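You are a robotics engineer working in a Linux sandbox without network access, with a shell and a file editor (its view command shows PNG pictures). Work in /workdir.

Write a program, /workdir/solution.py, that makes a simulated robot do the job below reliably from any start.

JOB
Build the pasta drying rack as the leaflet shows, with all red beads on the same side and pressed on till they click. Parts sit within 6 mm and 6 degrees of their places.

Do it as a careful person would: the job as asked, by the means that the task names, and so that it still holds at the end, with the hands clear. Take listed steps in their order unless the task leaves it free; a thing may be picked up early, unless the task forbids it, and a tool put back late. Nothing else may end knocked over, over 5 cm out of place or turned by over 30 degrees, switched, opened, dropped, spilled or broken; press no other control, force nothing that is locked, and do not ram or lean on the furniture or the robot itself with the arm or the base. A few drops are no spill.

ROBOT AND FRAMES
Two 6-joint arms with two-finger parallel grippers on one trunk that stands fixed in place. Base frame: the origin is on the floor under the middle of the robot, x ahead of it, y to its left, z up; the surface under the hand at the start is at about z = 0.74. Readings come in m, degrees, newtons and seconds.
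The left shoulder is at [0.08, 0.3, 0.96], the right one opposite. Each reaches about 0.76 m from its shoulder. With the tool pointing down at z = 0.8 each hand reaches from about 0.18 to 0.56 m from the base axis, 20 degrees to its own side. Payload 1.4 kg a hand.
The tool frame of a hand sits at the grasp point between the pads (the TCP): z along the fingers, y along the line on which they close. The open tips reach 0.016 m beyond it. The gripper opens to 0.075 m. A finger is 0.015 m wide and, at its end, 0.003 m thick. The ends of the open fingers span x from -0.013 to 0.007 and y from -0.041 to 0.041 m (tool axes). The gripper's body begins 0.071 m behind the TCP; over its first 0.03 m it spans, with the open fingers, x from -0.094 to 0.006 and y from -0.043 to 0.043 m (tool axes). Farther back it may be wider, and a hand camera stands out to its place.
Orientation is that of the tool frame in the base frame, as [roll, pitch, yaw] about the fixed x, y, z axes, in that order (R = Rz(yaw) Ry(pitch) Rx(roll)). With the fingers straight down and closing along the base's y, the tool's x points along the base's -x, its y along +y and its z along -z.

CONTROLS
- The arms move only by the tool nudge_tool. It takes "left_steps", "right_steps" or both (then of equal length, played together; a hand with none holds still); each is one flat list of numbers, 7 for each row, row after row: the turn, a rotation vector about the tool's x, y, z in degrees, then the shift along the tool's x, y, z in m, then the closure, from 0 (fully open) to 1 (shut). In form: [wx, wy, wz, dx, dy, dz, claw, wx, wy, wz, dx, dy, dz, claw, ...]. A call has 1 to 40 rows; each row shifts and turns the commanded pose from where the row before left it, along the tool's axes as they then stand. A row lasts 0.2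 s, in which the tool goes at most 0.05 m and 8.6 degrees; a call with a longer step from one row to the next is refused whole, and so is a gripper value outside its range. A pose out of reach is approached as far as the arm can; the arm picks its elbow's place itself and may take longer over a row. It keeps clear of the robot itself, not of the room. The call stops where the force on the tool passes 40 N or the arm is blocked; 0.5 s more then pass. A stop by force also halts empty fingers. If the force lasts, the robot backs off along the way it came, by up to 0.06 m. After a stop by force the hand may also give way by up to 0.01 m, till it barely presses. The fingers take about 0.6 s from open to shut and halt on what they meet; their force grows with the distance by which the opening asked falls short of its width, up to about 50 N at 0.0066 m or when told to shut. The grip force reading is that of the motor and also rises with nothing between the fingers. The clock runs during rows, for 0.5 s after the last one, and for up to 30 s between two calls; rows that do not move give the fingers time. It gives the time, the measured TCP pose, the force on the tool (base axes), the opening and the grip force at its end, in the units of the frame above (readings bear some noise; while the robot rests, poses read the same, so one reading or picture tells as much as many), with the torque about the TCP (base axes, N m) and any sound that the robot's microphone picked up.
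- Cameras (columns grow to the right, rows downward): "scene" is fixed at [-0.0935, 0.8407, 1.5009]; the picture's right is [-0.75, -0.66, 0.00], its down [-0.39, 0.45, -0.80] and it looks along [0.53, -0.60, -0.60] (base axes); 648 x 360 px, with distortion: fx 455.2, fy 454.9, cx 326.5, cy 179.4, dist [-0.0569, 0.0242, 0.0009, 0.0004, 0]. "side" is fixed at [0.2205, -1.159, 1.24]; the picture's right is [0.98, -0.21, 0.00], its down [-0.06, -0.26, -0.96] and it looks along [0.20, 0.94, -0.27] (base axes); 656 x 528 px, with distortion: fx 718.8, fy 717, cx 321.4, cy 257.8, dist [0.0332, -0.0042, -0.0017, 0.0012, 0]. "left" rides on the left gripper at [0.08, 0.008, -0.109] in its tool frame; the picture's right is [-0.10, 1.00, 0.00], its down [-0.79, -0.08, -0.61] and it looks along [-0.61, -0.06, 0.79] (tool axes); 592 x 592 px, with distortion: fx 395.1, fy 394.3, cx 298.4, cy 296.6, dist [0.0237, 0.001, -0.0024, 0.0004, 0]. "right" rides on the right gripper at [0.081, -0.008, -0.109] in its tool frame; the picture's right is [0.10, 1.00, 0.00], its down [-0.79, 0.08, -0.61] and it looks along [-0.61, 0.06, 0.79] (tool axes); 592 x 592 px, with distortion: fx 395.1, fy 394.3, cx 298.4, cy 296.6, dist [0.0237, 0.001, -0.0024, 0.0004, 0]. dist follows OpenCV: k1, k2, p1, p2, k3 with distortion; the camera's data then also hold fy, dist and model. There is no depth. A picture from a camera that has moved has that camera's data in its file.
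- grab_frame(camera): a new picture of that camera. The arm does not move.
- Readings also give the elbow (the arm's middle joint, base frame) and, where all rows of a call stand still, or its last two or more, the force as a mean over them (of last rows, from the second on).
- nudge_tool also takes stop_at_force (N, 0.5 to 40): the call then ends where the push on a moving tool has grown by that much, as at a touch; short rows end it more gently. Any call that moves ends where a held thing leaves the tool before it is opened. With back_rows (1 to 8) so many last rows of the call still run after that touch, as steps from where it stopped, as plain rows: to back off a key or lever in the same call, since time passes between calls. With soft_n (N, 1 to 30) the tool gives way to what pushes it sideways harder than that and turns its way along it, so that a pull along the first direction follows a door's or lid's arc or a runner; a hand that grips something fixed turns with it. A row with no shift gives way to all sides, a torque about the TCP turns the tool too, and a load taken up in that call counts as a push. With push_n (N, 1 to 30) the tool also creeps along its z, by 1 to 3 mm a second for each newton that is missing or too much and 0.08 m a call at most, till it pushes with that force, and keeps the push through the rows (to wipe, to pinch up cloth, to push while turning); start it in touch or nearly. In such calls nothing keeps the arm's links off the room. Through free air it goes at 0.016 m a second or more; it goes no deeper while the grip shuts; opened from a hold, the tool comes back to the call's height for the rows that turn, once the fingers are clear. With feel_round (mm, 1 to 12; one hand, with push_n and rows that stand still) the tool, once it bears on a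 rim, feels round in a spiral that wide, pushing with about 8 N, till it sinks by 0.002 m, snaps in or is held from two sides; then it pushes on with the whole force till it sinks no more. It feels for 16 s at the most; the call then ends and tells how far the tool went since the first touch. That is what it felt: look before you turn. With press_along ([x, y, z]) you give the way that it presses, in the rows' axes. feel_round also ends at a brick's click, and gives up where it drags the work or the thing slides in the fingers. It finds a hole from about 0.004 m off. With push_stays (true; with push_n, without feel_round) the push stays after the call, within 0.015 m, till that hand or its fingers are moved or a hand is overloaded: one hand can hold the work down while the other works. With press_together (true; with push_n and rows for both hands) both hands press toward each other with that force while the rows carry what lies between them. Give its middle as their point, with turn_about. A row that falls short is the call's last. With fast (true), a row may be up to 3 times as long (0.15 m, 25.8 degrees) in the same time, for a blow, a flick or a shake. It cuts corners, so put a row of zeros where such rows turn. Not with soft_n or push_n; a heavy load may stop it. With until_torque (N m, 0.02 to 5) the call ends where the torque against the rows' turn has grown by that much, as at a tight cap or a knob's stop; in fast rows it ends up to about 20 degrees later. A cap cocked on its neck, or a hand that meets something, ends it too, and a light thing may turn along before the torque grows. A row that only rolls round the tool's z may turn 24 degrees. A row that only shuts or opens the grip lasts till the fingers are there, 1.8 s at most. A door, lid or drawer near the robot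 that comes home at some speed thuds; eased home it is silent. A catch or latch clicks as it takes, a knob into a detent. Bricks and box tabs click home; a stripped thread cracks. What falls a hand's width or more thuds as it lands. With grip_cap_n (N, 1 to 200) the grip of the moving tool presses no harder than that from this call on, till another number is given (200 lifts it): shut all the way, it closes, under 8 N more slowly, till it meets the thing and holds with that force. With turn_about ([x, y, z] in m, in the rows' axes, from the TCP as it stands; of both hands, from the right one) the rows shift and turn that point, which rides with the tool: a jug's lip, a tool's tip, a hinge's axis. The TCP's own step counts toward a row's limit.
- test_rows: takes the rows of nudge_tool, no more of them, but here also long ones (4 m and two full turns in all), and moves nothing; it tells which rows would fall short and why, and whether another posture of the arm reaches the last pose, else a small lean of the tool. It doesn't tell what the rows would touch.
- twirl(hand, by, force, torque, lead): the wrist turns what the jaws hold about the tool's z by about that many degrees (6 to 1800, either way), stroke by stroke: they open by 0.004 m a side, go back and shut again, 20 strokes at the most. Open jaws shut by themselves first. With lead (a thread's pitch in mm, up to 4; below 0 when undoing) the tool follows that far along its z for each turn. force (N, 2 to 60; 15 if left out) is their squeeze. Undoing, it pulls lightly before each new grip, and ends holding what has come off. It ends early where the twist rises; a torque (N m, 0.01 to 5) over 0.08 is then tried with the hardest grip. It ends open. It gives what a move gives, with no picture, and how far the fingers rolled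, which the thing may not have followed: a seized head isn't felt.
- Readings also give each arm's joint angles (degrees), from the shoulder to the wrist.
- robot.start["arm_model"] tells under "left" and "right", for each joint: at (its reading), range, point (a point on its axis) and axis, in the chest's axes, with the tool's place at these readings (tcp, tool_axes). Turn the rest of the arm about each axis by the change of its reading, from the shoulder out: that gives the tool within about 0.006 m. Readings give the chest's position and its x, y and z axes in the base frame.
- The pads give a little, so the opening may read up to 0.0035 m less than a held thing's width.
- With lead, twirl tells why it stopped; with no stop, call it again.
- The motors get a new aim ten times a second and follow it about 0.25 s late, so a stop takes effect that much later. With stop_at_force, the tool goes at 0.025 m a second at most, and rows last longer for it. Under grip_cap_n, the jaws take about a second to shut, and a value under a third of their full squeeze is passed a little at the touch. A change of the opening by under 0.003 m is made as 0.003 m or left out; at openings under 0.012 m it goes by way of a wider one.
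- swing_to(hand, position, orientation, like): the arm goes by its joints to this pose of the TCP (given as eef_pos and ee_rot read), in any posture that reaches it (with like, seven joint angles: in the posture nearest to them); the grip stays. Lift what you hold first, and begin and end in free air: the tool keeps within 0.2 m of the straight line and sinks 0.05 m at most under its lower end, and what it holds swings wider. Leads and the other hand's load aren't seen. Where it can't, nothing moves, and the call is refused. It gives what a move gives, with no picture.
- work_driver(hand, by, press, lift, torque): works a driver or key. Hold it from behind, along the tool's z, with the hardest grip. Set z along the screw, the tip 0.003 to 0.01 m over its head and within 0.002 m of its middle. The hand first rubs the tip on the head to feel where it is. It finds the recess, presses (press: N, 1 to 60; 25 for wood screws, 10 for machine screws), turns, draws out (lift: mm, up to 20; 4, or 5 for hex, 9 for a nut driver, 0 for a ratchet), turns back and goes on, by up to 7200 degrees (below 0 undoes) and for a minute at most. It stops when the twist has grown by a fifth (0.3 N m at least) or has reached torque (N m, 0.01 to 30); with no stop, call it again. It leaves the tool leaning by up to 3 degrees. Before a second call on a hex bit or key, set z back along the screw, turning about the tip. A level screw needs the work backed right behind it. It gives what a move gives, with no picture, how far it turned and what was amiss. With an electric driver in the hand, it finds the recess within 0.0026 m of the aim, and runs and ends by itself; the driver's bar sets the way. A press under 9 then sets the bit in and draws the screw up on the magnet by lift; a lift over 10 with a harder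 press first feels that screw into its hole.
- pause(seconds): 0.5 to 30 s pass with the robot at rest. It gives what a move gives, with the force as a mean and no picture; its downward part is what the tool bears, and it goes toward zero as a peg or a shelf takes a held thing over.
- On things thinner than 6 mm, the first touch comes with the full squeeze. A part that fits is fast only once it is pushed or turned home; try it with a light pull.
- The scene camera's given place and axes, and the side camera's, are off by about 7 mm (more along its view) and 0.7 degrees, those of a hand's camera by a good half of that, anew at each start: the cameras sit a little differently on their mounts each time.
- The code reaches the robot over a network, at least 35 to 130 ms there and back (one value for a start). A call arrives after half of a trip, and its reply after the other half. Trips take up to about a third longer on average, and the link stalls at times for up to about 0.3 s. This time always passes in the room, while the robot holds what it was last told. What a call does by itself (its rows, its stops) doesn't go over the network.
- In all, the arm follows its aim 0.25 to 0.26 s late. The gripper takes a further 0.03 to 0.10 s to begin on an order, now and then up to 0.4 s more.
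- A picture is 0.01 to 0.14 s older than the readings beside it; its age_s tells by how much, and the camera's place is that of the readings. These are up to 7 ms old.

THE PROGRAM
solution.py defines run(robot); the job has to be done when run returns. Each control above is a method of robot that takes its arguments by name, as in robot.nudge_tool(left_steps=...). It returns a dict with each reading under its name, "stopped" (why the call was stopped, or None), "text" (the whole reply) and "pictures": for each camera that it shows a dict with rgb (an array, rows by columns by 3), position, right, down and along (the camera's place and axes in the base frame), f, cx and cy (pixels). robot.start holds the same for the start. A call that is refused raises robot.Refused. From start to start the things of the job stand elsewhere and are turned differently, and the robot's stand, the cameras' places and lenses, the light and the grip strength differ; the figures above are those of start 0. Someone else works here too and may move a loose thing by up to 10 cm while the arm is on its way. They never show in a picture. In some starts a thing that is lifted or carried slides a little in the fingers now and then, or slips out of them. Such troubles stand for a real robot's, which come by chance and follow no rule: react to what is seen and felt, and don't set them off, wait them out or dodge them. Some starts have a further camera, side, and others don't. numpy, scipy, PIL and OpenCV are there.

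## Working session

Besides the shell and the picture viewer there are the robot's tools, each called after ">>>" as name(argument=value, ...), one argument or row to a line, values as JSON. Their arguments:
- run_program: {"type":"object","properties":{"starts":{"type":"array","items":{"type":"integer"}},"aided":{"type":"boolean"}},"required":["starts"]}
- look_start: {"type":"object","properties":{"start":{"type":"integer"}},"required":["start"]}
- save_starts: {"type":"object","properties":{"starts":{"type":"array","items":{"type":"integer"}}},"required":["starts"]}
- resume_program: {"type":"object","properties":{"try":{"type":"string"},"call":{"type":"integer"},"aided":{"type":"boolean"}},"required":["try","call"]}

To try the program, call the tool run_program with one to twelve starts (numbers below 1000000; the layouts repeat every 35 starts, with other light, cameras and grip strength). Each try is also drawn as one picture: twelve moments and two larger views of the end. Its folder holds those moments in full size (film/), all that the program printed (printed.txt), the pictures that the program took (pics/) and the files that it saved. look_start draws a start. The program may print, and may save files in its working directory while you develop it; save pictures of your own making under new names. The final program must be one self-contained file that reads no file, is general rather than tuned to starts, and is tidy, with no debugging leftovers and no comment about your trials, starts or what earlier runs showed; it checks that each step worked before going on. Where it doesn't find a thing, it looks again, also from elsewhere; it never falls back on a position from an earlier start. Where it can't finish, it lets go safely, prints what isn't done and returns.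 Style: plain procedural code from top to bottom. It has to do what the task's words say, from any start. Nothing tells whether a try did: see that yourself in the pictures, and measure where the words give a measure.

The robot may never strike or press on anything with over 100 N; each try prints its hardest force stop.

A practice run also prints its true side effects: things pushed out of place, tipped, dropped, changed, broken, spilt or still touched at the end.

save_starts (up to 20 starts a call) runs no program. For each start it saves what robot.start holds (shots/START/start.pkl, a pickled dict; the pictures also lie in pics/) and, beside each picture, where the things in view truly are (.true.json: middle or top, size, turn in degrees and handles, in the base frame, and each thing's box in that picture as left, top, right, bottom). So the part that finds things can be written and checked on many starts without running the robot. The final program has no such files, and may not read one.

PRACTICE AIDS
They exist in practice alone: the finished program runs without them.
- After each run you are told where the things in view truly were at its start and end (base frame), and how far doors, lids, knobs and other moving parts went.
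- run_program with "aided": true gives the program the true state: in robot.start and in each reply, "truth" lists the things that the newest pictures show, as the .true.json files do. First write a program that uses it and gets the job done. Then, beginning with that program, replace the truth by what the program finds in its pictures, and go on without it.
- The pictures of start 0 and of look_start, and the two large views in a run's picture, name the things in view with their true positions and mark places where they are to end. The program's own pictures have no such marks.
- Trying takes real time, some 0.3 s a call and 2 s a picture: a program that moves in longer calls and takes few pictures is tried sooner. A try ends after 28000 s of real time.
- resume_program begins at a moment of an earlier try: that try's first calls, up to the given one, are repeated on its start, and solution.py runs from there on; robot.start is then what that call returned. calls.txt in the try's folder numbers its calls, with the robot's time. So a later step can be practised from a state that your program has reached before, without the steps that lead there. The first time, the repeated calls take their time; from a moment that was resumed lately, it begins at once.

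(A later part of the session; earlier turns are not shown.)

```bash
cd /workdir; cat src/g_*.py src/h_*.py src/i_*.py
```

```text
# ---------------------------------------------------------------- moving against the joints' friction

KICK = np.array([2.4, 2.0, 1.7, 1.35, 1.5, 1.45])           # pulse that just moves a joint, in lags
KICK_GAIN = np.array([0.25, 0.55, 0.42, 0.35, 0.33, 0.36])  # step for each degree of pulse beyond that
KICK_NOISE = np.array([0.12, 0.3, 0.15, 0.1, 0.07, 0.05])
LARGEST_KICK = 0.7


def friction(hand, q):
    """The command that leaves the joints free of strain at q, and by how much they trail a moving one."""
    own, load = torques(hand, q)
    lag = np.array([0.33, 0.33, 0.3, 0.75, 0.8, 0.7]) + np.array([0.108] * 3 + [0.2] * 3) * abs(own + load)
    return q - load / STIFFNESS - [0, 0.12, 0.12, 0, 0, 0] + arms[hand]['trim'], lag


def send(commands, fast=False):
    """Plays lists of commanded joint angles, one list for each hand that is to move."""
    swept = {hand: arms[hand].pop('swept', 0) for hand in commands}
    for first in range(0, max(map(len, commands.values())), 40):
        steps = {}
        for hand, path in commands.items():
            arm, rows = arms[hand], []
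            arm['swept'] = swept[hand]
            for q in path[first:first + 40]:
                step = twist_of(inverse(arm['command']) @ tool_at(hand, q, True))
                step /= max(1, max(length(step[:3]) / 0.049, length(step[3:]) / 0.148) / (3 if fast else 1))
                turn, move = (step[3:] / DEG).round(2), step[:3].round(4)
                arm['command'] = arm['command'] @ from_twist(np.r_[move, turn * DEG])
                rows += turn.tolist() + move.tolist() + [float(arm['closure'])]
            steps[hand + '_steps'] = rows
        take_readings(state['robot'].nudge_tool(fast=fast, **steps))
        state['heard'] += ''.join(line for line in state['reply']['text'].splitlines() if line.startswith('heard'))
        if state['reply']['stopped']:
            reason = state['reply']['stopped']
            for hand in commands:
                reset_command(hand)
            raise Failed('the arm was stopped: ' + reason)


def reset_command(hand):
    """Sets the commanded pose to the present one."""
    reply = state['reply']
    arms[hand]['command'] = read_pose(reply, hand)
    try:
        take_readings(state['robot'].swing_to(hand=hand, position=list(reply[hand + '_eef_pos']),
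                                              orientation=list(reply[hand + '_ee_rot'])))
    except state['robot'].Refused:
        pass


def leading(hand, path):
    """The commands for a list of true joint angles, each ahead by the joint's lag and backlash."""
    arm, commands, last, lead = arms[hand], [], true_joints(hand), np.zeros(6)
    slack = arm['slack']
    for q in path:
        lead = np.clip(lead + (q - last) / 0.1, -1, 1)
        slack = np.clip(slack - BACKLASH * (q - last) / 0.1, -BACKLASH, BACKLASH)
        rest, lag = friction(hand, q - joint_errors(hand, q - joint_errors(hand, q)) + arm['slack'] - slack)
        commands.append(rest + lead * lag)
        last = q
    arm['swept'] = np.ptp([true_joints(hand)] + path, axis=0) > 0.6
    return commands + commands[-1:] * 2


def glide(hand, path):
    send({hand: leading(hand, path)})


def in_steps(hand, corners, metres=0.035, degrees=5.0):
    """Joint angles along straight lines between the corners, in steps that begin and end gently."""
    path = []
    for a, b in zip(corners, corners[1:]):
        reach = abs(b - a) @ [0.5, 0.45, 0.35, 0.2, 0.15, 0.05] * DEG
        count = int(max(reach / metres, length(b - a) / degrees)) + 2
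        even = np.arange(1, count + 1) / count
        path += [a + (b - a) * share for share in even - np.sin(2 * np.pi * even) / 20]
    return path


def straight(hand, start, goal, metres):
    """Joint angles along a straight line of the tool, and their least room to the limits."""
    step = twist_of(inverse(start) @ goal)
    count = int(max(length(step[:3]), length(step[3:]) * 0.25) / metres) + 1
    found = [joints_for(hand, start @ from_twist(step * (i + 1) / count)) for i in range(count)]
    return [q for q, _ in found], min(room for _, room in found)


def slide(hand, goal, metres=0.01):
    """Moves the tool on a straight line, by so much in each row."""
    path, room = straight(hand, where(hand), goal, metres)
    if room < 0.5:
        raise NoWay('a place is out of reach')
    glide(hand, path)


def best_joint_steps(effect, miss):
    """The joint steps that leave the least miss, allowing for how unsure each joint's step is."""
    noise, best = length(effect.T), (np.inf, None)
    for used in itertools.product((False, True), repeat=6):
        used, steps = np.array(used), np.zeros(6)
        if used.any():
            part = effect[:, used]
            steps[used] = np.linalg.solve(part.T @ part + np.diag((0.05 * noise[used]) ** 2 + 0.05), part.T @ miss)
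            unsure = np.hypot(KICK_NOISE, np.minimum(0.3 * abs(steps), 0.15)) * noise * used
            rest = abs(effect @ steps - miss)
            cost = np.sum(rest ** 2 + 100 * (rest - 0.7).clip(0) ** 2) + np.sum(unsure ** 2)
            if cost < best[0]:
                best = cost, steps
    return best[1]


def kick(hand, steps):
    """Moves joints by small steps: a short pulse for the finest, a held command for the others."""
    arm = arms[hand]
    before = arm['q']
    rest, lag = friction(hand, before)
    pulsed = (steps != 0) & (abs(steps) < LARGEST_KICK)
    way = (steps > 0).astype(int), np.arange(6)
    held = np.where(pulsed, rest, rest + steps + np.sign(steps) * lag)
    peak = np.where(pulsed, rest + np.sign(steps) * (KICK * lag + arm['extra'][way]) + steps / KICK_GAIN, held)
    send({hand: [held, peak, held]}, fast=True)
    short = (steps - (arm['q'] - before)) * (steps != 0)
    arm['trim'] = np.clip(arm['trim'] + short * np.where(pulsed, 0.1 / KICK_GAIN, 0.4), -lag, lag)
    arm['extra'][way] = np.clip(arm['extra'][way] + 0.25 * short * np.sign(steps) * pulsed / KICK_GAIN, -0.5 * lag, 0.8 * lag)


def settle(hand, goal, tolerance, point=np.eye(4), tries=12, blend=np.eye(6)):
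    """Brings a frame fixed on the tool to a goal, within a tolerance on the blended miss in that frame's axes."""
    weights = blend / tolerance[:, None]
    for left in range(tries, -1, -1):
        chain = links(hand, true_joints(hand))
        back = inverse(chain[6] @ point)
        miss = weights @ twist_of(back @ goal)
        if abs(miss).max() < 1 or not left:
            return abs(miss).max() < 1
        kick(hand, best_joint_steps(weights @ adjoint(back) @ screws(chain) * DEG, miss))


def set_fingers(hand, width):
    """Opens or shuts the fingers to a width, with the arm at rest."""
    arms[hand]['closure'] = float(np.clip(1 - width / 0.075, 0, 1))
    send({hand: [friction(hand, arms[hand]['q'])[0]] * 5})


# ---------------------------------------------------------------- finding ways and viewpoints

LEVERS = np.array([0.55, 0.55, 0.45, 0.3, 0.25, 0.15]) * DEG
PARK = {'left': np.array([50, -25, 110, 70, 0, 0.0]), 'right': np.array([-50, -25, 110, 70, 0, 0.0])}


def find_way(hand, start, goal, room_at, margin):
    """Corners of a way in joint space that keeps a margin, less near its ends. None if there is none."""
    ends = [(q, room_at(q) - 0.002) for q in (start, goal)]

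    def free_until(a, b):
        total, gone = length((b - a) * LEVERS) + 1e-9, 0.0
        while True:
            q = a + (b - a) * min(1, gone / total)
            spare = room_at(q) - min([margin] + [room + 0.2 * length((q - end) * LEVERS) for end, room in ends])
            if spare < 0 or gone >= total:
                return 1.0 if spare >= 0 else max(0, gone - 0.03) / total
            gone += max(0.008, spare * 0.8)

    random, trees, way = state['random'], [[[start]], [[goal]]], [start, goal]
    for attempt in range(500 if free_until(start, goal) < 1 else 0):
        aim, size = start if random.random() < 0.5 else goal, random.choice([6, 15, 30])
        if random.random() < 0.5:
            aim = joints_for(hand, shift(*(random.normal(size=3) + [-0.5, 0, 0.3]) * size * 0.004) @ tool_at(hand, aim))[0]
        else:
            aim = aim + random.normal(size=6) * size
        aim, reached = aim.clip(LIMITS[0] + [50, 20, 20, 5, 5, 5], LIMITS[1] - [50, 20, 15, 5, 5, 5]), []
        for tree in trees[::1 if attempt % 2 else -1]:
            branch = min(tree, key=lambda nodes: length((nodes[-1] - aim) * LEVERS))
            share = free_until(branch[-1], aim)
            aim = branch[-1] + (aim - branch[-1]) * share
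            tree.append(branch + [aim])
            reached.append(share)
        way = trees[0][-1] + trees[1][-1][-2::-1] if reached[1] == 1 else None
        if way:
            break
    for _ in range(40 if way and len(way) > 2 else 0):
        i, j = sorted(random.choice(len(way) - 1, 2, replace=False)) if len(way) > 2 else (0, 0)
        a, b = (way[k] + (way[k + 1] - way[k]) * random.choice([0, random.random(), 1]) for k in (i, j))
        if j > i and free_until(a, b) == 1:
            way = way[:i + 1] + [a, b] + way[j + 1:]
            way = [q for k, q in enumerate(way) if k == 0 or length(q - way[k - 1]) > 0.01]
    return way


def travel(hand, goal, margin=0.03):
    """Takes the arm to these true joint angles through free air."""
    tool, around = tool_balls(hand), obstacles(hand)
    arms[hand]['trim'] = np.zeros(6)
    for room in (margin, margin * 0.6, margin * 0.3):
        way = find_way(hand, true_joints(hand), goal, lambda q: clearance(arm_balls(hand, q, tool), around), room)
        if way:
            return glide(hand, in_steps(hand, way))
    raise NoWay('there is no free way for the %s arm' % hand)


# ---------------------------------------------------------------- finding things by their colours
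# A pattern is a list of groups of points (mm) that should have a colour, or should not. Its first
# point is the one that is put on pixels of that colour.

COLOURS = {'table': (0, 0, 0.05, 0.07), 'dark': (0.35, -0.22, 0.15, 0.15), 'light': (0.03, -0.19, 0.12, 0.1),
           'red': (0.8, 0.07, 0.27, 0.16), 'pale': (-0.08, 0.19, 0.1, 0.11)}   # against the table's, and deviations
LEAN = rot_y(29.5)


def grid(xs, ys, zs):
    return list(itertools.product(xs, ys, zs))


def ring(half_x, half_y, z):
    return (grid(np.linspace(-0.8, 0.8, 5) * half_x, (-half_y, half_y), [z])
            + grid((-half_x, half_x), np.linspace(-0.8, 0.8, 4) * half_y, [z]))


BEAD_PLACES = (27, -27, 81, -81, 135, -135)
PATTERNS = {
    'foot': [('dark', True, [(0, 0, 18)] + ring(127, 67, 18)), ('dark', True, grid((-60, -20, 20, 60), (-35, 0, 35), [18])),
             ('dark', False, ring(155, 92, 12))],
    'cradle': [('light', True, grid((0, -55, 55), (20, -20, 60, -60, 100, -100), [23])),
               ('dark', True, grid((-80, -30, 30, 80), (-80, -40, 0, 40, 80), [16])),
               ('light', True, grid([-127], [y + side for y in HOLES for side in (-7, 7)], [27]) + grid([112], HOLES, [23])),
               ('dark', False, ring(115, 140, 10))],
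    'holder': [('dark', True, grid((32, -32), [0], range(50, 200, 20))),
               ('dark', True, grid((32, -32), (-110, -80, -40, 40, 80, 110), [215])),
               ('light', True, ring(52, 50, 12) + grid((32, -32), (-20, 20), [24])), ('dark', False, ring(80, 80, 0))],
    'strip': [('red', True, grid(BEAD_PLACES, [0], [17])), ('red', False, grid(range(-162, 163, 54), (-10, 10), [10]))],
    'tray': [('pale', True, [(0, 0, 10)] + ring(66, 43, 10)), ('table', True, ring(95, 72, 10))],
    'leaflet': [('pale', True, apply(LEAN, grid([0], (0, -200, -140, -70, 70, 140, 200), (8, 292))
                                     + grid([0], (-202, 202), (50, 100, 150, 200, 250)))),
                ('pale', False, apply(LEAN, grid([0], (-180, -90, 0, 90, 180), (-15, 315))
                                      + grid([0], (-225, 225), (150, 200, 250))))]}


def colour_maps(picture):
    """For each colour: how well each pixel agrees with it, or -1 where it is hidden."""
    logs = np.log(cv2.blur(picture['rgb'], (3, 3)).astype(np.float32) + 10)
    chroma, table = logs[..., ::2] - logs[..., 1:2], np.array([0.15, -0.23])
    some = chroma[::4, ::4].reshape(-1, 2)
    for width in (0.06, 0.04, 0.03, 0.02):
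        weight = np.exp(-(length(some - table) / width) ** 2 / 2) + 1e-9
        table = np.clip(weight @ some / weight.sum(), [0.07, -0.33], [0.25, -0.15])
    lens, camera = picture['lens'], where(picture['camera'])
    x, y = np.meshgrid(*(np.arange(4, size, 8.0) for size in lens['size']))
    rays = np.stack([(x - lens['cx']) / lens['f'], (y - lens['cy']) / lens['fy'], 1 + 0 * x], -1).reshape(-1, 3) @ camera[:3, :3].T
    ends = camera[:3, 3] + rays * ((TABLE + 0.06 - camera[2, 3]) / np.minimum(rays[:, 2:], -0.2))
    mask = hidden(ends, camera[:3, 3], *robot_screens()).reshape(x.shape)
    mask = cv2.resize(mask.astype(np.uint8), lens['size'], interpolation=cv2.INTER_NEAREST)
    mask[[0, -1]] = mask[:, [0, -1]] = 1
    return {name: np.where(mask, -1, np.exp(-length((chroma - table - colour[:2]) / colour[2:]) ** 4 / 4)).astype(np.float32)
            for name, colour in COLOURS.items()}


def best_match(picture, pattern):
    """The score and the pose on the table at which a pattern agrees best with a picture."""
    if 'colours' not in picture:
        picture['colours'] = colour_maps(picture)
    back, lens, random = inverse(where(picture['camera'])), picture['lens'], state['random']
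    anchor = np.array(pattern[0][2][0]) * MM

    def values(tries, colour, points):
        cos, sin = np.cos(tries[:, 2:] * DEG), np.sin(tries[:, 2:] * DEG)
        x, y, z = (np.array(points) * MM - anchor).T
        places = np.stack([tries[:, :1] + cos * x - sin * y, tries[:, 1:2] + sin * x + cos * y, TABLE + anchor[2] + z + 0 * cos], -1)
        pixels = (project(lens, apply(back, places)) + 0.5).astype(int).clip(0, np.array(lens['size']) - 1)
        return picture['colours'][colour][pixels[..., 1], pixels[..., 0]]

    def scores(tries, stride):
        out = 1
        for colour, wanted, points in pattern:
            value = values(tries, colour, points[::stride if len(points) > 8 else 1])
            out = out * np.where(value < 0, 0.3 if wanted else 0.7, value if wanted else 1 - value).mean(1)
        return out

    tries = np.array(grid(np.arange(0.05, 1.0, 0.005), np.arange(-0.8, 0.85, 0.005), [0]))
    tries = tries[values(tries, pattern[0][0], pattern[0][2][:1])[:, 0] > 0.5]
    known = hidden(tries + [0, 0, TABLE + anchor[2]], inverse(back)[:3, 3], screens_of(things()))
    tries = random.permutation(tries[~known])[:1200]
    if not len(tries):
        return 0, np.eye(4)
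    tries = (tries[:, None] + np.arange(0, 360, 12)[:, None] * [0, 0, 1]).reshape(-1, 3)
    tries[:, 2] += random.uniform(-6, 6, len(tries))
    score = scores(tries, 3)
    for keep, step in ((150, 8), (60, 5), (30, 3), (10, 1.5)):
        tries = np.repeat(tries[np.argsort(-score)[:keep]], 2400 // keep, 0)
        tries[1:] += random.normal(size=(len(tries) - 1, 3)) * step * [MM, MM, 0.6]
        score = scores(tries, 1)
    return score.max(), on_table(*tries[score.argmax()]) @ shift(-anchor[0], -anchor[1], 0)


RODS, BEADS = (['%s %d' % (kind, i) for i in range(6)] for kind in ('rod', 'bead'))
UPRIGHTS = ['upright 0', 'upright 1']


def put_found(kind, T):
    """Sets a thing on the table with all that lies in it. Tells the names of those with edges to fit."""
    shape = {'foot': FOOT, 'cradle': CRADLE, 'holder': HOLDER, 'strip': STRIP, 'tray': TRAY, 'leaflet': None}[kind]
    if kind == 'strip' and T[1, 0] > 0:
        T = T @ rot_z(180)      # the beads' bores face right
    put(kind if shape else 'stand', None, T, spread([60, 60, 1 if kind == 'cradle' else 0.3], [0.05, 0.05, 10]), shape)
    set_play(kind if shape else 'stand', spread([3, 3, 0], [0, 0, 1.5]))
    if kind == 'cradle':
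        for name, y in zip(RODS, HOLES):
            put(name, kind, shift(-127 * MM, y * MM, 23 * MM), spread([2, 0.6, 1], [0, 0.15, 0.25]), ROD)
    if kind == 'holder':
        for name, x in zip(UPRIGHTS, (-32, 32)):
            put(name, kind, shift(x * MM, 0, 12 * MM), spread([1, 1, 0.5], [2, 2, 2]), UPRIGHT)
    if kind == 'strip':
        for name, x in zip(BEADS, sorted(BEAD_PLACES)):
            put(name, kind, shift(x * MM, 0, 17 * MM), spread([2, 0.7, 0.4], [0, 0.5, 2]), BEAD)
    if kind == 'leaflet':
        put(kind, 'stand', LEAN, spread(2, 1), LEAFLET)
    return [name for name in things() if kind in (name, frames[name]['parent']) and name != 'strip']


def fitted():
    return [name for name in things() if name not in ('strip', 'tray')]


def in_view(picture, names):
    """How many edge points of these things a picture should show."""
    set_posture(picture['posture'])
    back, (robot, balls) = inverse(where(picture['camera'])), robot_screens()
    rest = robot + screens_of(name for name in things() if name not in names)
    return sum(len(points) for points, _ in visible_edges(picture, {name: back @ where(name) for name in names}, rest, balls).values())


def stands_free(name):
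    """Whether a thing keeps out of the other things."""
    own = [other for other in things() if name in (other, frames[other]['parent'])]
    balls = moved_balls(where(name), shape_balls(frames[name]['shape'][:1]))
    return clearance(balls, obstacles('left', own, False)) > -0.008


def find(kind, pictures):
    """Looks for a thing in pictures, and tells whether its edges in them bear the find out."""
    before, guesses = snapshot(), []
    for picture in pictures:
        set_posture(picture['posture'])
        guesses.append(best_match(picture, PATTERNS[kind]) + (picture,))
    best = 0.55, before
    for score, T, first in sorted(guesses, key=lambda guess: -guess[0])[:4]:
        if score < 0.3 or best[0] > 0.72:
            break
        restore(before)
        names, shares = put_found(kind, T), {}
        others = sorted(((in_view(picture, names), i) for i, picture in enumerate(pictures) if picture is not first), reverse=True)
        for i, picture in enumerate([first] + [pictures[i] for count, i in others[:4] if count > 40]):
            set_posture(picture['posture'])
            seen = observe(hues(picture) if kind == 'tray' else picture, names, 0.5, 100 if i else 6)
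            shares.update({(i, name): share for name, share in seen.items()})
            if overall(shares) < 0.45:
                break
        merit = overall(shares) * min(1, score / 0.5) ** 0.3
        if merit > best[0] and stands_free(kind):
            best = merit, snapshot()
    restore(best[1])
    set_posture({hand: (arm['q'], arm['slack'], arm['width']) for hand, arm in before[1].items()})
    return best[1] is not before
```

```bash
cd /workdir; cat src/j_*.py src/k_*.py src/l_*.py
```

```text
# ---------------------------------------------------------------- looking

KINDS = ('foot', 'cradle', 'leaflet', 'holder', 'strip', 'tray')
LOOKOUTS = {'right': [[7, -22, 103, 79, 17, 23], [-24, -5, 102, 43, 39, -85], [8, 1, 90, 69, 39, -96],
                      [-10, -25, 108, 72, 33, 5], [11, -1, 98, 69, 49, 67], [-15, -5, 100, 70, 15, -60]],
            'left': [[21, -25, 110, 77, -32, 31], [-24, -24, 103, 70, 8, -57], [-12, -18, 103, 73, 14, -55],
                     [22, -14, 102, 70, -13, 63], [29, -4, 111, 68, -57, -95], [24, -4, 90, 73, 2, 60]]}


def follow(picture, names, watched):
    """Takes in a picture. A watched thing that fits badly is sought farther off. Tells which ones are seen."""
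    def share_of(name, shares):
        return overall({part: shares[part] for part in family(name) if part in shares})

    for name in watched:
        loosen(name, 0.05)
    before = snapshot()
    best = observe(picture, names), snapshot()
    loosened = []
    for name in watched:
        for times in (1, 4):
            old = share_of(name, best[0])
            if old < 0.66 and any(part in best[0] for part in family(name)):
                restore(before)
                for entry in loosened + [(name, times)]:
                    loosen(*entry)
                shares = observe(picture, names)
                if share_of(name, shares) > max(0.5, old + 0.13 + 0.02 * times):
                    best, loosened = (shares, snapshot()), loosened + [(name, times)]
    restore(best[1])
    return [name for name in watched if share_of(name, best[0]) >= 0.45]


def look(camera, watched=()):
    picture = take_picture(camera)
    seen = follow(picture, fitted(), [name for name in watched if name != 'tray'])
    return seen + follow(hues(picture), ['tray'], ['tray']) if 'tray' in watched else seen


def leave_start(hand):
    """Takes a hand out from among the things, the way that leaves it the most room."""
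    start, around, balls = where(hand), obstacles(hand, other=False), hand_balls(0.075)

    def merit(goal):
        path, room = straight(hand, start, goal, 0.01)
        return np.mean([min(0.04, clearance(arm_balls(hand, q, balls), around)) for q in path]) - (room < 3)

    ways = unit(state['random'].normal(size=(150, 3)) + [-0.7, 0, 0.3])
    slide(hand, max((shift(*way * 0.07) @ start for way in sorted(ways, key=lambda way: way[0])), key=merit))


def survey():
    """Finds all things from postures high above the table, and with them the errors of arms and cameras."""
    pictures = [take_picture(camera, state['robot'].start) for camera in state['lenses'] if camera not in HANDS]
    for hand, wanted in (('right', KINDS[:4]), ('left', KINDS), ('right', KINDS)):
        if hand == 'left':
            leave_start(hand)
        elif wanted == KINDS and all(kind in frames for kind in KINDS):
            break
        arms[hand]['closure'] = 1.0
        for count, q in enumerate(LOOKOUTS[hand], 1):
            travel(hand, np.array(q, float), 0.04)
            pictures.append(take_picture(hand))
            if hand == 'left':
                observe(pictures[-1], fitted())
            for kind in KINDS if count >= 3 else ():
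                if kind not in frames:
                    find(kind, pictures)
            if count >= 3 and all(kind in frames for kind in wanted):
                break
        travel(hand, PARK[hand], 0.04)
    missing = [kind for kind in KINDS if kind not in frames]
    if missing:
        raise Failed('not found: ' + ', '.join(missing))


def view_rows(hand, q, names):
    """What a look from these joint angles would tell, as rows of measurements of deviation 1."""
    now, lens = arms[hand]['q'], state['lenses'][hand]
    arms[hand]['q'] = q - joint_errors(hand, q)
    picture, (robot, balls) = {'camera': hand + ' camera', 'lens': lens}, robot_screens()
    links_to = {name: relative(name, hand + ' camera') for name in names}
    edges = visible_edges(picture, {name: T for name, (T, _) in links_to.items()},
                          robot + screens_of(name for name in things() if name not in names), balls)
    arms[hand]['q'] = now
    rows = [np.zeros((1, len(state['cov'])))]
    for name, (points, directions) in edges.items():
        _, normals, slopes = edge_pixels(lens, links_to[name][0], points, directions)
        slopes = np.einsum('na,nam->nm', normals, slopes) / (0.6 * max(1, len(points) / 20) ** 0.5)
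        rows.append(np.linalg.qr(slopes, 'r') @ links_to[name][1])
    return np.vstack(rows)


def doubt_left(H, rows):
    shared = H @ state['cov'] @ rows.T
    return np.trace(H @ state['cov'] @ H.T - shared @ np.linalg.solve(rows @ state['cov'] @ rows.T + np.eye(len(rows)), shared.T))


def take_view(hand, name, other, point, tolerance, keep_clear=()):
    """Takes a hand's camera to where it tells best how a frame on one thing lies to another thing.
    The other hand must stay free to go through the poses in keep_clear."""
    random, second, names = state['random'], OTHER[hand], [name, other]
    target, around, tool = (where(name) @ point)[:3, 3], obstacles(hand), tool_balls(hand)
    around['arm'] = np.vstack([around['arm']] + [arm_balls(second, joints_for(second, T)[0], tool_balls(second))[::-2]
                                                 for T in keep_clear])
    views, now = [], true_joints(hand)
    for _ in range(4000):
        way = unit(random.normal(size=3) + unit(target - SHOULDER[hand][:3, 3]) + [0, 0, -0.5])
        side = unit(np.cross(way, random.normal(size=3)))
        eye = pose(np.c_[np.cross(side, way), side, way], target - way * random.uniform(0.15, 0.35))
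        q, room = joints_for(hand, eye @ rot_y(17) @ rot_x(random.uniform(-15, 15)) @ shift(-0.08, 0, 0.109))
        if room > 5 and len(views) < 50 and clearance(arm_balls(hand, q, tool), around) > 0.035:
            views.append(q)
    views += [now] * int(clearance(arm_balls(hand, now, tool), around) > 0.025)
    saved = snapshot()
    loosen(name, 1)
    loosen(frames[other]['parent'] or other, 1)
    for arm in arms.values():
        passing = np.arange(6, 12) + arm['place'].start
        state['cov'][passing, passing] += PASSING ** 2
    H = adjoint(inverse(point)) @ relative(name, other)[1] / tolerance[:, None]
    known = view_rows(second, true_joints(second), names)
    costs = [doubt_left(H, np.vstack([known, view_rows(hand, q, names)])) * (1 + length((q - now) * LEVERS)) for q in views]
    restore(saved)
    for index in np.argsort(costs)[:3]:
        try:
            return None if views[index] is now else travel(hand, views[index])
        except NoWay:
            pass
    raise Failed('the %s camera has no view of the %s' % (hand, name))


# ---------------------------------------------------------------- taking and leaving things

BACK = shift(0, 0, -0.06)
WEIGHTS = {'upright': ((0, 0, 0.16), 1.3), 'tray': ((0, 0, 0), 0.8), 'rod': ((0.11, 0, 0), 0.22)}


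def raised(T, height):
    return shift(0, 0, height) @ T


def choose(options, width, ignore=()):
    """Of options (cost, hand, tool poses, plan), the plan that best keeps the arm from its limits and from things."""
    around, fingers, rated = {hand: obstacles(hand, ignore, False) for hand in HANDS}, hand_balls(width), []
    for cost, hand, poses, plan in options:
        found = list(itertools.takewhile(lambda entry: entry[1] > 2, (joints_for(hand, T) for T in poses)))
        if len(found) == len(poses):
            rated.append((cost + sum(math.exp(-room / 7) for _, room in found), hand, poses, [q for q, _ in found], plan))
    least, best = np.inf, None
    for cost, hand, poses, postures, plan in sorted(rated, key=lambda entry: entry[0]):
        for T, q in zip(poses, postures):
            if cost < least:
                balls = arm_balls(hand, q, fingers)
                # The farther a part is from the fingertips, the less exactly its place is known.
                room = (gaps(balls, around[hand]) / (0.002 + 0.06 * length(balls[:, :3] - T[:3, 3]).clip(0, 0.2))).min()
                cost += 2 * math.exp(-2 * room) if room > 0 else np.inf
        if cost < least:
            least, best = cost, plan
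    log('choose', round(least, 2), len(rated))
    if best is None:
        raise NoWay('no arm can do it from there')
    return best


def park(hand):
    arms[hand]['closure'] = 1.0
    travel(hand, PARK[hand])


def go(hand, T, then=()):
    """Takes the tool to a pose, from where it will go on to others. An idle arm that is in the way is parked."""
    other, tool = OTHER[hand], tool_balls(hand)
    q, room = joints_for(hand, T)
    if room < 0.5:
        raise NoWay('a place is out of reach')
    if not held(other):
        theirs = obstacles(hand)['arm']
        if min(between_arms(arm_balls(hand, joints_for(hand, U)[0], tool), theirs) for U in (T, *then)) < 0.03:
            park(other)
    try:
        travel(hand, q)
    except NoWay:
        if held(other):
            raise
        park(other)
        travel(hand, q)


def watch(hands, *names):
    """Looks with the hands' cameras, and makes sure that each thing is seen by one of them."""
    holders = {frames[name]['parent'] for name in names} & set(KINDS) - set(names)
    seen = [name for hand in hands for name in look(hand, [*holders, *names])]
    for name in names:
        if name not in seen:
            raise Unseen(name)


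def approach(hand, name, grip, opening, tolerance, back=BACK):
    """Brings the open fingers round a thing; grip is the tool's pose in the thing's frame."""
    near = grip @ shift(*back[:3, 3] * 0.47)
    arms[hand]['closure'] = 1 - opening / 0.075
    go(hand, where(name) @ grip @ back, [where(name) @ grip])
    watch([hand], name)
    arms[hand]['way out'] = where(name) @ grip @ back
    slide(hand, where(name) @ near)
    watch([hand], name)
    settle(hand, where(name) @ near, tolerance * 2)
    slide(hand, where(name) @ grip, 0.006)
    settle(hand, where(name) @ grip, tolerance)
    watch([hand], name)
    if not settle(hand, where(name) @ grip, tolerance) and not settle(hand, where(name) @ grip, tolerance * 1.6):
        raise Failed('the fingers do not get round the ' + name)


def bear(hand, name):
    """Lets the arm allow for the weight of what it holds, or for none."""
    middle, weight = WEIGHTS.get(name and name.split()[0], ((0, 0, 0), 0))
    arms[hand]['load'] = apply(frames[name]['pose'] if name else np.eye(4), middle), np.array([0, 0, -weight])
    arms[hand]['trim'] = np.zeros(6)


def pinch(hand, name, width):
    set_fingers(hand, 0)
    log('  width', arms[hand]['width'])
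    if not width - 0.004 < arms[hand]['width'] < width + 0.003:
        raise Failed('the fingers missed the ' + name)


def clasp(hand, name, grip, width, flat):
    """Shuts the fingers on a thing, which then rides on the hand."""
    pinch(hand, name, width)
    set_play(name, spread([0.7, 1, 0.7], [1.5, 1, 1.5]), grip)
    loosen(name, 1)
    attach(name, hand)
    insist(name, hand, np.eye(4), spread([50, 0.2, 50], [0.2 if flat else 50, 50, 0.2 if flat else 50]), grip)
    set_play(name, spread([2, 0.3, 2], [0.7, 3, 0.7]), grip)
    bear(hand, name)
    arms[hand]['way out'] = None


def let_go(hand, name, parent, opening, way_out):
    attach(name, parent)
    bear(hand, None)
    arms[hand]['way out'] = way_out
    set_fingers(hand, opening)


def withdraw(hand):
    """Takes a hand back out of the tight place that it is in, if any."""
    if arms[hand].get('way out') is not None:
        slide(hand, arms[hand]['way out'])
        arms[hand]['way out'] = None


def holding(name, T):
    """The tool's pose that puts the held thing at T."""
    return T @ inverse(frames[name]['pose'])


def miss_of(name, T, point=np.eye(4)):
    """How far a frame on a thing is from T, in mm and degrees."""
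    return twist_of(inverse(T) @ where(name) @ point) / spread(1, 1)


def enter(hand, name, point, mouth, check):
    """Puts a frame on the held thing into the opening at mouth(), whose x axis leads in. Joints that start from
    rest jerk, so it takes a run-up. Runs that end short of the opening show how to correct the aim."""
    aim, gains = np.zeros(6), itertools.chain([0.9, 0.6, 0.5], itertools.repeat(0.35))

    def run_to(depth):
        start, near, end = (holding(name, mouth() @ shift(x * MM, 0, 0) @ from_twist(aim * spread(1, 1)) @ inverse(point))
                            for x in (-25, -10, depth))
        path = straight(hand, where(hand), start, 0.008)[0]
        glide(hand, path + path[-1:] + straight(hand, start, near, 0.005)[0] + straight(hand, near, end, 0.003)[0])
        return miss_of(name, mouth() @ shift(depth * MM, 0, 0), point)

    for attempt in range(6):
        for rehearsal in range(2 if attempt else 4):
            aim = np.clip(aim - next(gains) * run_to(-3), [-5] * 3 + [-1] * 3, [5] * 3 + [1] * 3)
            if not attempt and rehearsal == 2:
                check(0)
        run_to(8)
        log('  pushed', miss_of(name, mouth(), point).round(1))
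        check(1)
        miss = miss_of(name, mouth(), point)
        log('  seen', miss.round(1), 'aim', aim.round(1))
        if miss[0] > 3.5 and length(miss[1:3]) < 2.5:
            return
    raise Failed('the %s does not go in' % name)


# ---------------------------------------------------------------- the foot

def outline(half_x, half_y):
    """Balls along the edge of a flat thing."""
    return np.array([(x, y, 4, 0) for x in np.linspace(-half_x, half_x, 15) for y in np.linspace(-half_y, half_y, 9)
                     if abs(x) == half_x or abs(y) == half_y]) * MM


def on_the_table(name):
    """The blocks that a thing may meet when it is drawn over the table."""
    around = obstacles('left', family(name), False)
    return {key: around[key][1:] for key in ('into', 'half', 'round')} | {'arm': None}


def site_cost(T, around):
    """How awkward it is to build on a foot at T: the holes must be in reach, and the wrists need room at the parts."""
    x, y = T[:2, 3]
    bearing = math.atan2(y, x) / DEG
    beads, heads = (abs(apply(inverse(T), [where(name)[:3, 3] for name in names])) for names in (BEADS, RODS))
    gap = clearance(moved_balls(T, outline(134.3, 73.7)), around)
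    return (math.exp((0.015 - gap) / 0.008) + math.exp((math.hypot(x, y) - 0.625) / 0.025)
            + math.exp((0.19 - beads[:, 1].min()) / 0.017) + math.exp((0.065 - length((heads[:, :2] - 0.115).clip(0)).min()) / 0.02)
            + (((heading(T) - bearing + 12) % 180 - 90) / 12) ** 2 + ((bearing - 5) / 20) ** 2)


def drag_way(name, goal, edge):
    """Poses on a way over the table that keeps a thing clear of the others, or None."""
    around, start, ways = on_the_table(name), where(name), []
    turn = (heading(goal) - heading(start) + 180) % 360 - 180
    shares = np.linspace(0, 1, int(max(length((goal - start)[:2, 3]) / 0.006, abs(turn) / 2)) + 3)
    for bow in [np.zeros(2)] + list(state['random'].normal(size=(60, 2)) * 0.04):
        way = [on_table(*start[:2, 3] + (goal - start)[:2, 3] * share + bow * math.sin(share * math.pi), heading(start) + turn * share)
               for share in shares]
        room = [clearance(moved_balls(T, edge), around) for T in way]
        ways.append((min(min(room) - min(0.02, room[0], room[-1]), 0) - 0.02 * length(bow), way))
    spare, way = max(ways, key=lambda entry: entry[0])
    return way if spare > -0.008 else None


def drag(hand, name, grip, way, opening, width):
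    """Takes hold of a thing and draws it along a way over the table."""
    approach(hand, name, grip, opening, spread(2.5, [1.5, 3, 1.5]))
    pinch(hand, name, width)
    hold = inverse(where(name)) @ where(hand)
    attach(name, hand)
    try:
        glide(hand, [joints_for(hand, T @ hold)[0] for T in way[1:]])
    finally:
        let_go(hand, name, None, opening, where(hand) @ BACK)
        T = where(name)
        put(name, None, on_table(*T[:2, 3], heading(T)), spread([6, 6, 0.3], [0.05, 0.05, 3]))
        set_play(name, spread([3, 3, 0], [0, 0, 1.5]))
    withdraw(hand)
    take_view(hand, name, hand + ' camera', np.eye(4), spread(1, 1))
    watch([hand], name)


def set_up_foot():
    """Draws the foot to where both arms can work on the rack, if it does not stand well."""
    for _ in range(3):
        around, now = on_the_table('foot'), where('foot')
        sites = [on_table(x, y, math.atan2(y, x) / DEG + turn) for x in np.arange(0.46, 0.7, 0.01)
                 for y in np.arange(-0.3, 0.3, 0.01) for turn in (66, 72, 78, 84, 90)]
        costs = [site_cost(T, around) + length((T - now)[:2, 3]) * 2 for T in sites]
        log('site', round(site_cost(now, around), 2), round(min(costs), 2), sites[np.argmin(costs)][:2, 3], round(heading(sites[np.argmin(costs)])))
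        if site_cost(now, around) < min(costs) + 0.7:
            return
        ways = [drag_way('foot', sites[np.argmin(costs)] @ rot_z(flip), outline(134.3, 73.7)) for flip in (0, 180)]
        options = []
        for way, hand, side, turn, pitch in itertools.product(filter(None, ways), HANDS, (-1, 1), range(0, 360, 90), range(-30, 61, 15)):
            grip = shift(side * SOCKET * MM, 0, 0.045) @ rot_z(turn) @ rot_y(180 - pitch)
            poses = [way[i] @ grip for i in np.linspace(0, len(way) - 1, 5).astype(int)] + [way[i] @ grip @ BACK for i in (0, -1)]
            options.append((len(way) / 30, hand, poses, (hand, grip, way, 0.0386 if turn % 180 else 0.0524)))
        hand, grip, way, width = choose(options, 0.072)
        if not held(OTHER[hand]):
            park(OTHER[hand])
        drag(hand, 'foot', grip, way, 0.072, width)
```

```bash
cd /workdir; cat src/m_*.py src/n_*.py src/o_*.py src/p_*.py
```

```text
# ---------------------------------------------------------------- the uprights

def socket(side):
    """The seat in the foot's right socket (-1) or left one (1)."""
    return shift(math.copysign(SOCKET * MM, side * where('foot')[1, 0]), 0, PLATE_TOP * MM)


def socket_poses(side, flip, grip):
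    seat = where('foot') @ socket(side) @ rot_z(flip)
    return [seat @ grip, seat @ grip @ BACK, raised(seat, 0.06) @ grip]


def take_upright(side):
    options = []
    for name, hand, turn, along, pitch, flip in itertools.product(UPRIGHTS, HANDS, (90, -90), (0, 0.015, 0.03, 0.045),
                                                                  range(10, 91, 10), (0, 180)):
        if frames[name]['parent'] != 'foot':
            grip = shift(0, 0, 0.217) @ rot_z(turn) @ shift(-along, 0, 0) @ rot_y(180 - pitch)
            poses = [where(name) @ grip, where(name) @ grip @ BACK, raised(where(name), 0.05) @ grip]
            options.append((along * 25, hand, poses + socket_poses(side, flip, grip), (name, hand, grip)))
    name, hand, grip = choose(options, 0.036)
    approach(hand, name, grip, 0.036, spread([2, 0.8, 2], [1, 3, 1]))
    clasp(hand, name, grip, 0.016, True)
    slide(hand, holding(name, where(name) @ shift(0, 0, 0.05)))
    watch([hand], name)
    return name


def fit_upright(side):
    """Stands an upright in a socket."""
    name = in_hand(UPRIGHTS) or take_upright(side)
    hand = carrier(name)
    eye, grip = OTHER[hand], inverse(frames[name]['pose'])
    seat = socket(side) @ rot_z(choose([(0, hand, socket_poses(side, flip, grip), flip) for flip in (0, 180)], 0.036))

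    def above(height):
        return where('foot') @ seat @ shift(0, 0, height * MM)

    go(hand, holding(name, above(60)), [holding(name, above(0)) @ BACK])
    take_view(eye, name, 'foot', np.eye(4), spread([1, 1, 3], 2), [holding(name, above(0)) @ BACK])
    watch([eye, hand], name, 'foot')
    arms[hand]['way out'] = holding(name, above(60))
    slide(hand, holding(name, above(45)), 0.005)
    for height in (42, 37, 32, 26, 12, 0, -6):
        if height > 20:
            settle(hand, above(height), spread([0.6, 0.6, 1.5], 1), frames[name]['pose'])
        else:
            slide(hand, holding(name, above(height)), 0.004)
        watch([eye], name, 'foot')
        log(' ', height, miss_of(name, above(0)).round(1))
        if miss_of(name, above(max(height, 0)))[2] > 9:
            raise Failed('the %s is caught on its socket' % name)
    if miss_of(name, above(0))[2] > 4:
        raise Failed('the %s does not go down' % name)
    let_go(hand, name, 'foot', 0.036, where(hand) @ BACK)
    set_play(name, spread(0.5, [1, 1, 1.5]))
    loosen(name, 1)
    withdraw(hand)
    watch([eye, hand], name, 'foot')
    miss = miss_of(name, above(0))
    log('upright', miss.round(1))
    if abs(miss).max() > 3.5:
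        raise Failed('the %s does not stand in its socket' % name)
    insist(name, 'foot', seat, spread(0.3, 0.5))
    set_play(name, spread(0.1, 0.3))


# ---------------------------------------------------------------- the tray

def tray_grips():
    """Grips on the tray's walls, each with how much its weight twists it between the pads."""
    for wall, across in zip((0, 90, 180, 270), (54.5, 77.5) * 2):
        for along, turn, pitch in itertools.product((0, -20, 20, -38, 38), (0, 180), range(-30, 61, 10)):
            tips = rot_z(wall) @ shift(along * MM, across * MM, (7.5 + 0.08 * abs(pitch)) * MM) @ rot_z(turn)
            yield tips @ rot_y(180 - pitch) @ shift(0, 0, -0.015), abs(along) / 50 + across / 100


def tray_place(flip=0, out=0, height=0):
    """The tray's pose so many mm toward the robot from its place, and above it."""
    return where('foot') @ shift(0, math.copysign(out * MM, -where('foot')[0, 1]), (PLATE_TOP + height) * MM) @ rot_z(flip)


def tray_poses(flip, grip):
    return [tray_place(flip, out, height) @ grip for out, height in ((0, 4), (0, 45), (50, 45), (90, 45), (150, 45))]


def taking_poses(T, grip):
    return [raised(T, 0.004) @ grip, T @ grip @ BACK, raised(T, 0.05) @ grip]


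def take_tray():
    options = [(twist, hand, taking_poses(where('tray'), grip) + tray_poses(flip, grip), (hand, grip))
               for (grip, twist), hand, flip in itertools.product(tray_grips(), HANDS, (0, 180))]
    hand, grip = choose(options, 0.02, ['tray'])
    approach(hand, 'tray', grip, 0.02, spread([3, 2, 2], [1.5, 3, 1.5]))
    clasp(hand, 'tray', grip, 0.002, True)
    slide(hand, raised(where(hand), 0.05))
    watch([hand], 'tray')


def place_tray():
    """Lays the tray on the middle of the foot."""
    if not in_hand(['tray']):
        take_tray()
    hand = carrier('tray')
    eye, grip = OTHER[hand], inverse(frames['tray']['pose'])
    flip = choose([(0, hand, tray_poses(flip, grip), flip) for flip in (0, 180)], 0.02)
    go(hand, holding('tray', tray_place(flip, 150, 45)), tray_poses(flip, grip))
    watch([hand], 'tray', 'foot')
    slide(hand, holding('tray', tray_place(flip, 0, 45)), 0.007)
    arms[hand]['way out'] = where(hand)
    take_view(eye, 'tray', 'foot', np.eye(4), spread(1, 1), tray_poses(flip, grip))
    for height in (40, 10, 2, -2):
        watch([eye, hand], 'tray', 'foot')
        log(' ', height, miss_of('tray', tray_place(flip)).round(1))
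        slide(hand, holding('tray', tray_place(flip, 0, height)), 0.005)
        if height > 0:
            settle(hand, tray_place(flip, 0, height), spread([1.2, 1.2, 2], 1.2), frames['tray']['pose'])
    let_go(hand, 'tray', 'foot', 0.015, raised(where(hand), 0.04))
    set_play('tray', spread([3, 3, 0], [0, 0, 1.5]))
    loosen('tray', 1)
    insist('tray', 'foot', inverse(where('foot')) @ tray_place(flip), spread([50, 50, 0.3], [0.2, 0.2, 50]))
    withdraw(hand)
    watch([eye, hand], 'tray', 'foot')
    miss = miss_of('tray', tray_place(flip))
    log('tray', miss.round(1))
    if length(miss[:2]) > 3.5 or abs(miss[5]) > 3.5:
        raise Failed('the tray is off the middle')


# ---------------------------------------------------------------- the rods

TIP = shift(ROD_TIP * MM, 0, 0)
HOME = ROD_TIP - HEAD_HALF      # how far the tip lies beyond the first crossbar's outer face in the end


def bars():
    """The right upright and the left one."""
    return sorted(UPRIGHTS, key=lambda name: where(name)[1, 3])


def hole(upright, index):
    """The mouth of a hole on a crossbar's right face, in the upright's frame, with x leading in. Hole 0 is farthest."""
    leftward = where(upright)[1, 0] > 0
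    return rot_z(0 if leftward else 180) @ shift(-BAR_HALF * MM, HOLES[index] * MM, HOLE_HEIGHT * MM)


def rod_place(index, depth=HOME):
    """The pose of a rod whose tip is so many mm in, on the line through two holes."""
    first, second = (where(name) @ hole(name, index) for name in bars())
    x = unit(second[:3, 3] - first[:3, 3])
    y = unit(np.cross(first[:3, 2], x))
    return pose(np.c_[x, y, np.cross(x, y)], first[:3, 3]) @ shift((depth - ROD_TIP) * MM, 0, 0)


def rod_in(index):
    return next((name for name in RODS if frames[name].get('hole') == index), None)


def shaken(times):
    """Allows for the rack and its parts having been pushed about, with the rods still in their holes."""
    for name, share in (('foot', 0.4), (UPRIGHTS[0], 1), (UPRIGHTS[1], 1)):
        loosen(name, times * share)
    for name in filter(None, map(rod_in, range(6))):
        loosen(name, times * 0.5)
        for upright, along in zip(bars(), (HEAD_HALF, HEAD_HALF + 2 * SOCKET)):
            insist(name, upright, hole(upright, frames[name]['hole']) @ shift(0, 0, -0.4 * MM),
                   spread([1e3, 0.5, 0.5], 1e4), shift(along * MM, 0, 0))


def threading(index):
    """For each spin of the hand about the rod: the rod's poses on its way in, and on letting go."""
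    places = [rod_place(index, depth) for depth in (-35, 100, HOME - 14)]
    return {spin: [T @ rot_x(spin) for T in places] for spin in range(-120, 11, 10)}


def take_rod(index):
    options, ways = [], threading(index)
    name = max((name for name in RODS if 'hole' not in frames[name]), key=lambda name: where(name)[1, 3])
    for pitch, spin in itertools.product(range(-10, 51, 5), ways):
        grip = shift(-0.003, 0, 0.003) @ rot_y(180 - pitch)
        poses = [where(name) @ grip, where(name) @ grip @ BACK, raised(where(name), 0.04) @ grip]
        options.append((abs(pitch - 35) / 40, 'right', poses + [T @ grip for T in ways[spin]], grip))
    grip = choose(options, 0.033)
    approach('right', name, grip, 0.033, spread([1.2, 1, 1.2], [1.5, 2, 1]))
    clasp('right', name, grip, 0.023, False)
    insist(name, 'right', inverse(grip) @ TIP, spread([50, 1, 50], 50), TIP)
    slide('right', raised(where('right'), 0.04))
    watch(['right'], name)
    return name


def thread_rod(index):
    """Puts a rod through both crossbars and leaves it there."""
    name, (first, second) = in_hand(RODS) or take_rod(index), bars()
    spin = choose([(0, 'right', [holding(name, T) for T in way], spin) for spin, way in threading(index).items()], 0.033)
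    log('spin', spin)

    def rod_at(depth):
        return rod_place(index, depth) @ rot_x(spin)

    def check(pushed):
        loosen(name, 0.2 * pushed)
        shaken(pushed)
        watch(HANDS, name, 'foot')

    def advance(depth, view=None):
        slide('right', holding(name, rod_at(depth)), 0.006)
        if view:
            take_view('left', name, view, TIP, spread([2, 0.5, 0.5], 1), [holding(name, rod_at(HOME))])
        check(0.7)
        log('  at', depth, miss_of(name, rod_at(depth) @ TIP, TIP).round(1))
        if length(miss_of(name, rod_at(depth))[:3]) > 11:
            raise Failed('the %s is stuck' % name)

    go('right', holding(name, rod_at(-35)), [holding(name, rod_at(depth)) for depth in (100, HOME)])
    arms['left']['closure'] = 1.0
    take_view('left', name, first, TIP, spread([2, 0.5, 0.5], 1), [holding(name, rod_at(depth)) for depth in (0, 100, 190)])
    check(0)
    arms['right']['way out'] = holding(name, rod_at(-35))
    enter('right', name, TIP, lambda: rod_at(0) @ TIP, check)
    advance(30)
    advance(188, second)
    enter('right', name, TIP, lambda: rod_at(2 * SOCKET) @ TIP, check)
    advance(HOME - 10)
    out = miss_of(name, rod_place(index))[0]
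    let_go('right', name, second, 0.033, shift(*-rod_place(index)[:3, 0] * 0.04) @ where('right'))
    put(name, second, inverse(where(second)) @ rod_place(index, HOME + out), spread([3, 20, 20], [0, 5, 5]))
    set_play(name, spread([2, 0.3, 0.3], [0, 0.3, 0.3]), TIP)
    frames[name]['hole'] = index
    shaken(0)
    withdraw('right')


def head_grip(index):
    """The tool's pose on the head of a rod in the rack, in the rod's frame: as nearly in line as the arm allows."""
    options, T = [], rod_place(index)
    for pitch, spin in itertools.product(range(40, 91, 10), range(-150, 31, 15)):
        grip = rot_x(spin) @ shift(-0.009, 0, 0.002) @ rot_y(180 - pitch)
        poses = [T @ shift(-0.004, 0, 0) @ grip, T @ grip @ BACK, T @ shift(-0.05, 0, 0) @ grip]
        options.append((press_cost('right', poses[0], T[:3, 0]), 'right', poses, grip))
    return choose(options, 0.032)


def push_home(index):
    """Pushes a rod's head against the crossbar with the shut fingertips."""
    name, grip = rod_in(index), head_grip(index)
    tips = apply(grip, [-0.002, 0, 0.016])

    def tool_for(beyond):
        return rod_place(index, HOME + beyond - HEAD_HALF) @ shift(*-tips) @ grip

    arms['right']['closure'] = 0.98
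    go('right', tool_for(-35), [tool_for(0)])
    watch(['right'], 'foot')
    for beyond in (3, 5, 7):
        arms['right']['way out'] = tool_for(-35)
        slide('right', tool_for(beyond), 0.004)
        withdraw('right')
        loosen(name, 4)
        shaken(1)
        take_view('left', name, bars()[0], np.eye(4), spread([0.5, 3, 3], 5), [tool_for(beyond)])
        watch(['left'], name, 'foot')
        log('home', miss_of(name, rod_place(index)).round(1), round(doubt(name, bars()[0])[0] / MM, 1))
        if miss_of(name, rod_place(index))[0] > -3 and doubt(name, bars()[0])[0] < 2 * MM:
            return
    raise Failed('the %s does not go home' % name)


def fit_rod(index):
    if not rod_in(index):
        thread_rod(index)
    push_home(index)


# ---------------------------------------------------------------- the beads

MOUTH = shift(BEAD_HALF * MM, 0, 0)
BEAD_DEPTH = 12         # how far a bead goes onto its rod
LONGEST_LEAD = 0.112    # a command farther from the tool than this would count as a blocked arm


def press_cost(hand, T, way):
    """How ill an arm presses this way with its tool at T: by how far it gives, and how near its limits it is commanded."""
    q = joints_for(hand, T)[0]
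    command = tool_at(hand, q + screws(links(hand, q)).T @ np.r_[way, np.cross(T[:3, 3], way)] * 22 / STIFFNESS)
    return length((command - T)[:3, 3]) * 20 + 2 * math.exp(-max(joints_for(hand, command)[1], -20) / 5)


def bead_place(rod, depth=BEAD_DEPTH):
    """The bead's pose so many mm onto a rod."""
    return where(rod) @ TIP @ rot_z(180) @ shift((depth - BEAD_HALF) * MM, 0, 0)


def capping(rod, grip):
    """Options for the left hand's spin about a rod, with a bead in this grip."""
    for spin in range(-30, 151, 15):
        poses = [bead_place(rod, depth) @ rot_x(spin) @ grip for depth in (4, -40)]
        yield press_cost('left', poses[0], -where(rod)[:3, 0]), 'left', poses, spin


def take_bead(rod):
    options = []
    name = max((name for name in BEADS if frames[name]['parent'] not in RODS), key=lambda name: where(name)[1, 3])
    for pitch in range(10, 51, 5):
        sin, cos = math.sin(pitch * DEG), math.cos(pitch * DEG)
        grip = shift((3 - 16 * sin) * MM, 0, (16 * cos + 7 * sin - 6.3) * MM) @ rot_y(180 - pitch)      # the tips clear the rails
        for slope, (cost, hand, poses, _) in itertools.product((20, 55), capping(rod, grip)):
            back = shift(*grip[:3, :3].T @ [-math.cos(slope * DEG), 0, math.sin(slope * DEG)] * 0.06)
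            poses = [where(name) @ grip, where(name) @ grip @ back, raised(where(name), 0.015) @ grip] + poses
            options.append((cost, hand, poses, (grip, back)))
    grip, back = choose(options, 0.033, ['strip'])
    approach('left', name, grip, 0.033, spread([0.9, 1, 0.9], [2, 2, 1.5]), back)
    clasp('left', name, grip, 0.023, False)
    slide('left', raised(where('left'), 0.015), 0.004)
    watch(['left'], name)
    return name


def press_on(rod):
    """Presses bead and rod together with a growing force till the bead clicks. Tells whether it did."""
    axis, forces = where(rod)[:3, 0], dict.fromkeys(HANDS, 0.0)
    start = {hand: tool_at(hand, arms[hand]['q'], True) for hand in HANDS}

    def gone(hand):
        return (tool_at(hand, arms[hand]['q'], True) - start[hand])[:3, 3]

    def command(hand, force):
        end, outward = (where(rod) @ TIP, axis) if hand == 'left' else (where(rod), -axis)
        arms[hand]['load'] = (inverse(where(hand)) @ end)[:3, 3], outward * force
        ahead = min(0, axis @ gone(hand)) if hand == 'left' else 0
        return friction(hand, joints_for(hand, shift(*axis * ahead) @ start[hand], True)[0])[0]

    state['heard'] = ''
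    try:
        for force in np.arange(3, 33, 1.5):
            for hand in HANDS:
                lead = length((tool_at(hand, command(hand, force), True) - start[hand])[:3, 3] - gone(hand))
                if lead < LONGEST_LEAD and force < forces[OTHER[hand]] + 9:
                    forces[hand] = force
            send({hand: [command(hand, forces[hand])] * 2 for hand in HANDS})
            if clicked() or max(forces.values()) < force or max(length(gone(hand)) for hand in HANDS) > 0.03:
                break
        log('press', clicked(), forces, *[(where(rod)[:3, :3].T @ gone(hand) / MM).round(1) for hand in HANDS])
        send({hand: [command(hand, forces[hand] * share) for share in np.linspace(1, 0, 8)] for hand in HANDS})
    finally:
        for hand in HANDS:
            bear(hand, None)
    return clicked()


def clicked():
    return 'click' in state['heard'] or 'snap' in state['heard']


def fit_bead(index):
    """Presses a bead onto a rod's tip, while the other hand holds the rod's head against it."""
    rod = rod_in(index)
    name = in_hand(BEADS) or take_bead(rod)
    spin = choose(capping(rod, inverse(frames[name]['pose'])), 0.033)

    def bead_at(depth):
        return bead_place(rod, depth) @ rot_x(spin)

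    def check(pushed):
        loosen(name, 0.2 * pushed)
        shaken(pushed)
        watch(HANDS[::-1], name, 'foot')

    go('left', holding(name, bead_at(-35)), [holding(name, bead_at(0))])
    approach('right', rod, head_grip(index), 0.032, spread([1.5, 0.8, 1.5], [1.5, 3, 1.5]))
    pinch('right', rod, 0.023)
    check(1)
    arms['left']['way out'] = holding(name, bead_at(-35))
    enter('left', name, MOUTH, lambda: bead_at(BEAD_HALF), check)
    if not press_on(rod):
        raise Failed('the %s does not click' % name)
    let_go('left', name, rod, 0.033, shift(*where(rod)[:3, 0] * 0.04) @ where('left'))
    put(name, rod, inverse(where(rod)) @ bead_place(rod), spread([1, 0.3, 0.3], [0, 0.5, 0.5]))
    set_fingers('right', 0.032)
    for hand in HANDS:
        withdraw(hand)
    check(1)
    log('bead', miss_of(name, bead_place(rod)).round(1), miss_of(rod, rod_place(index)).round(1))
```

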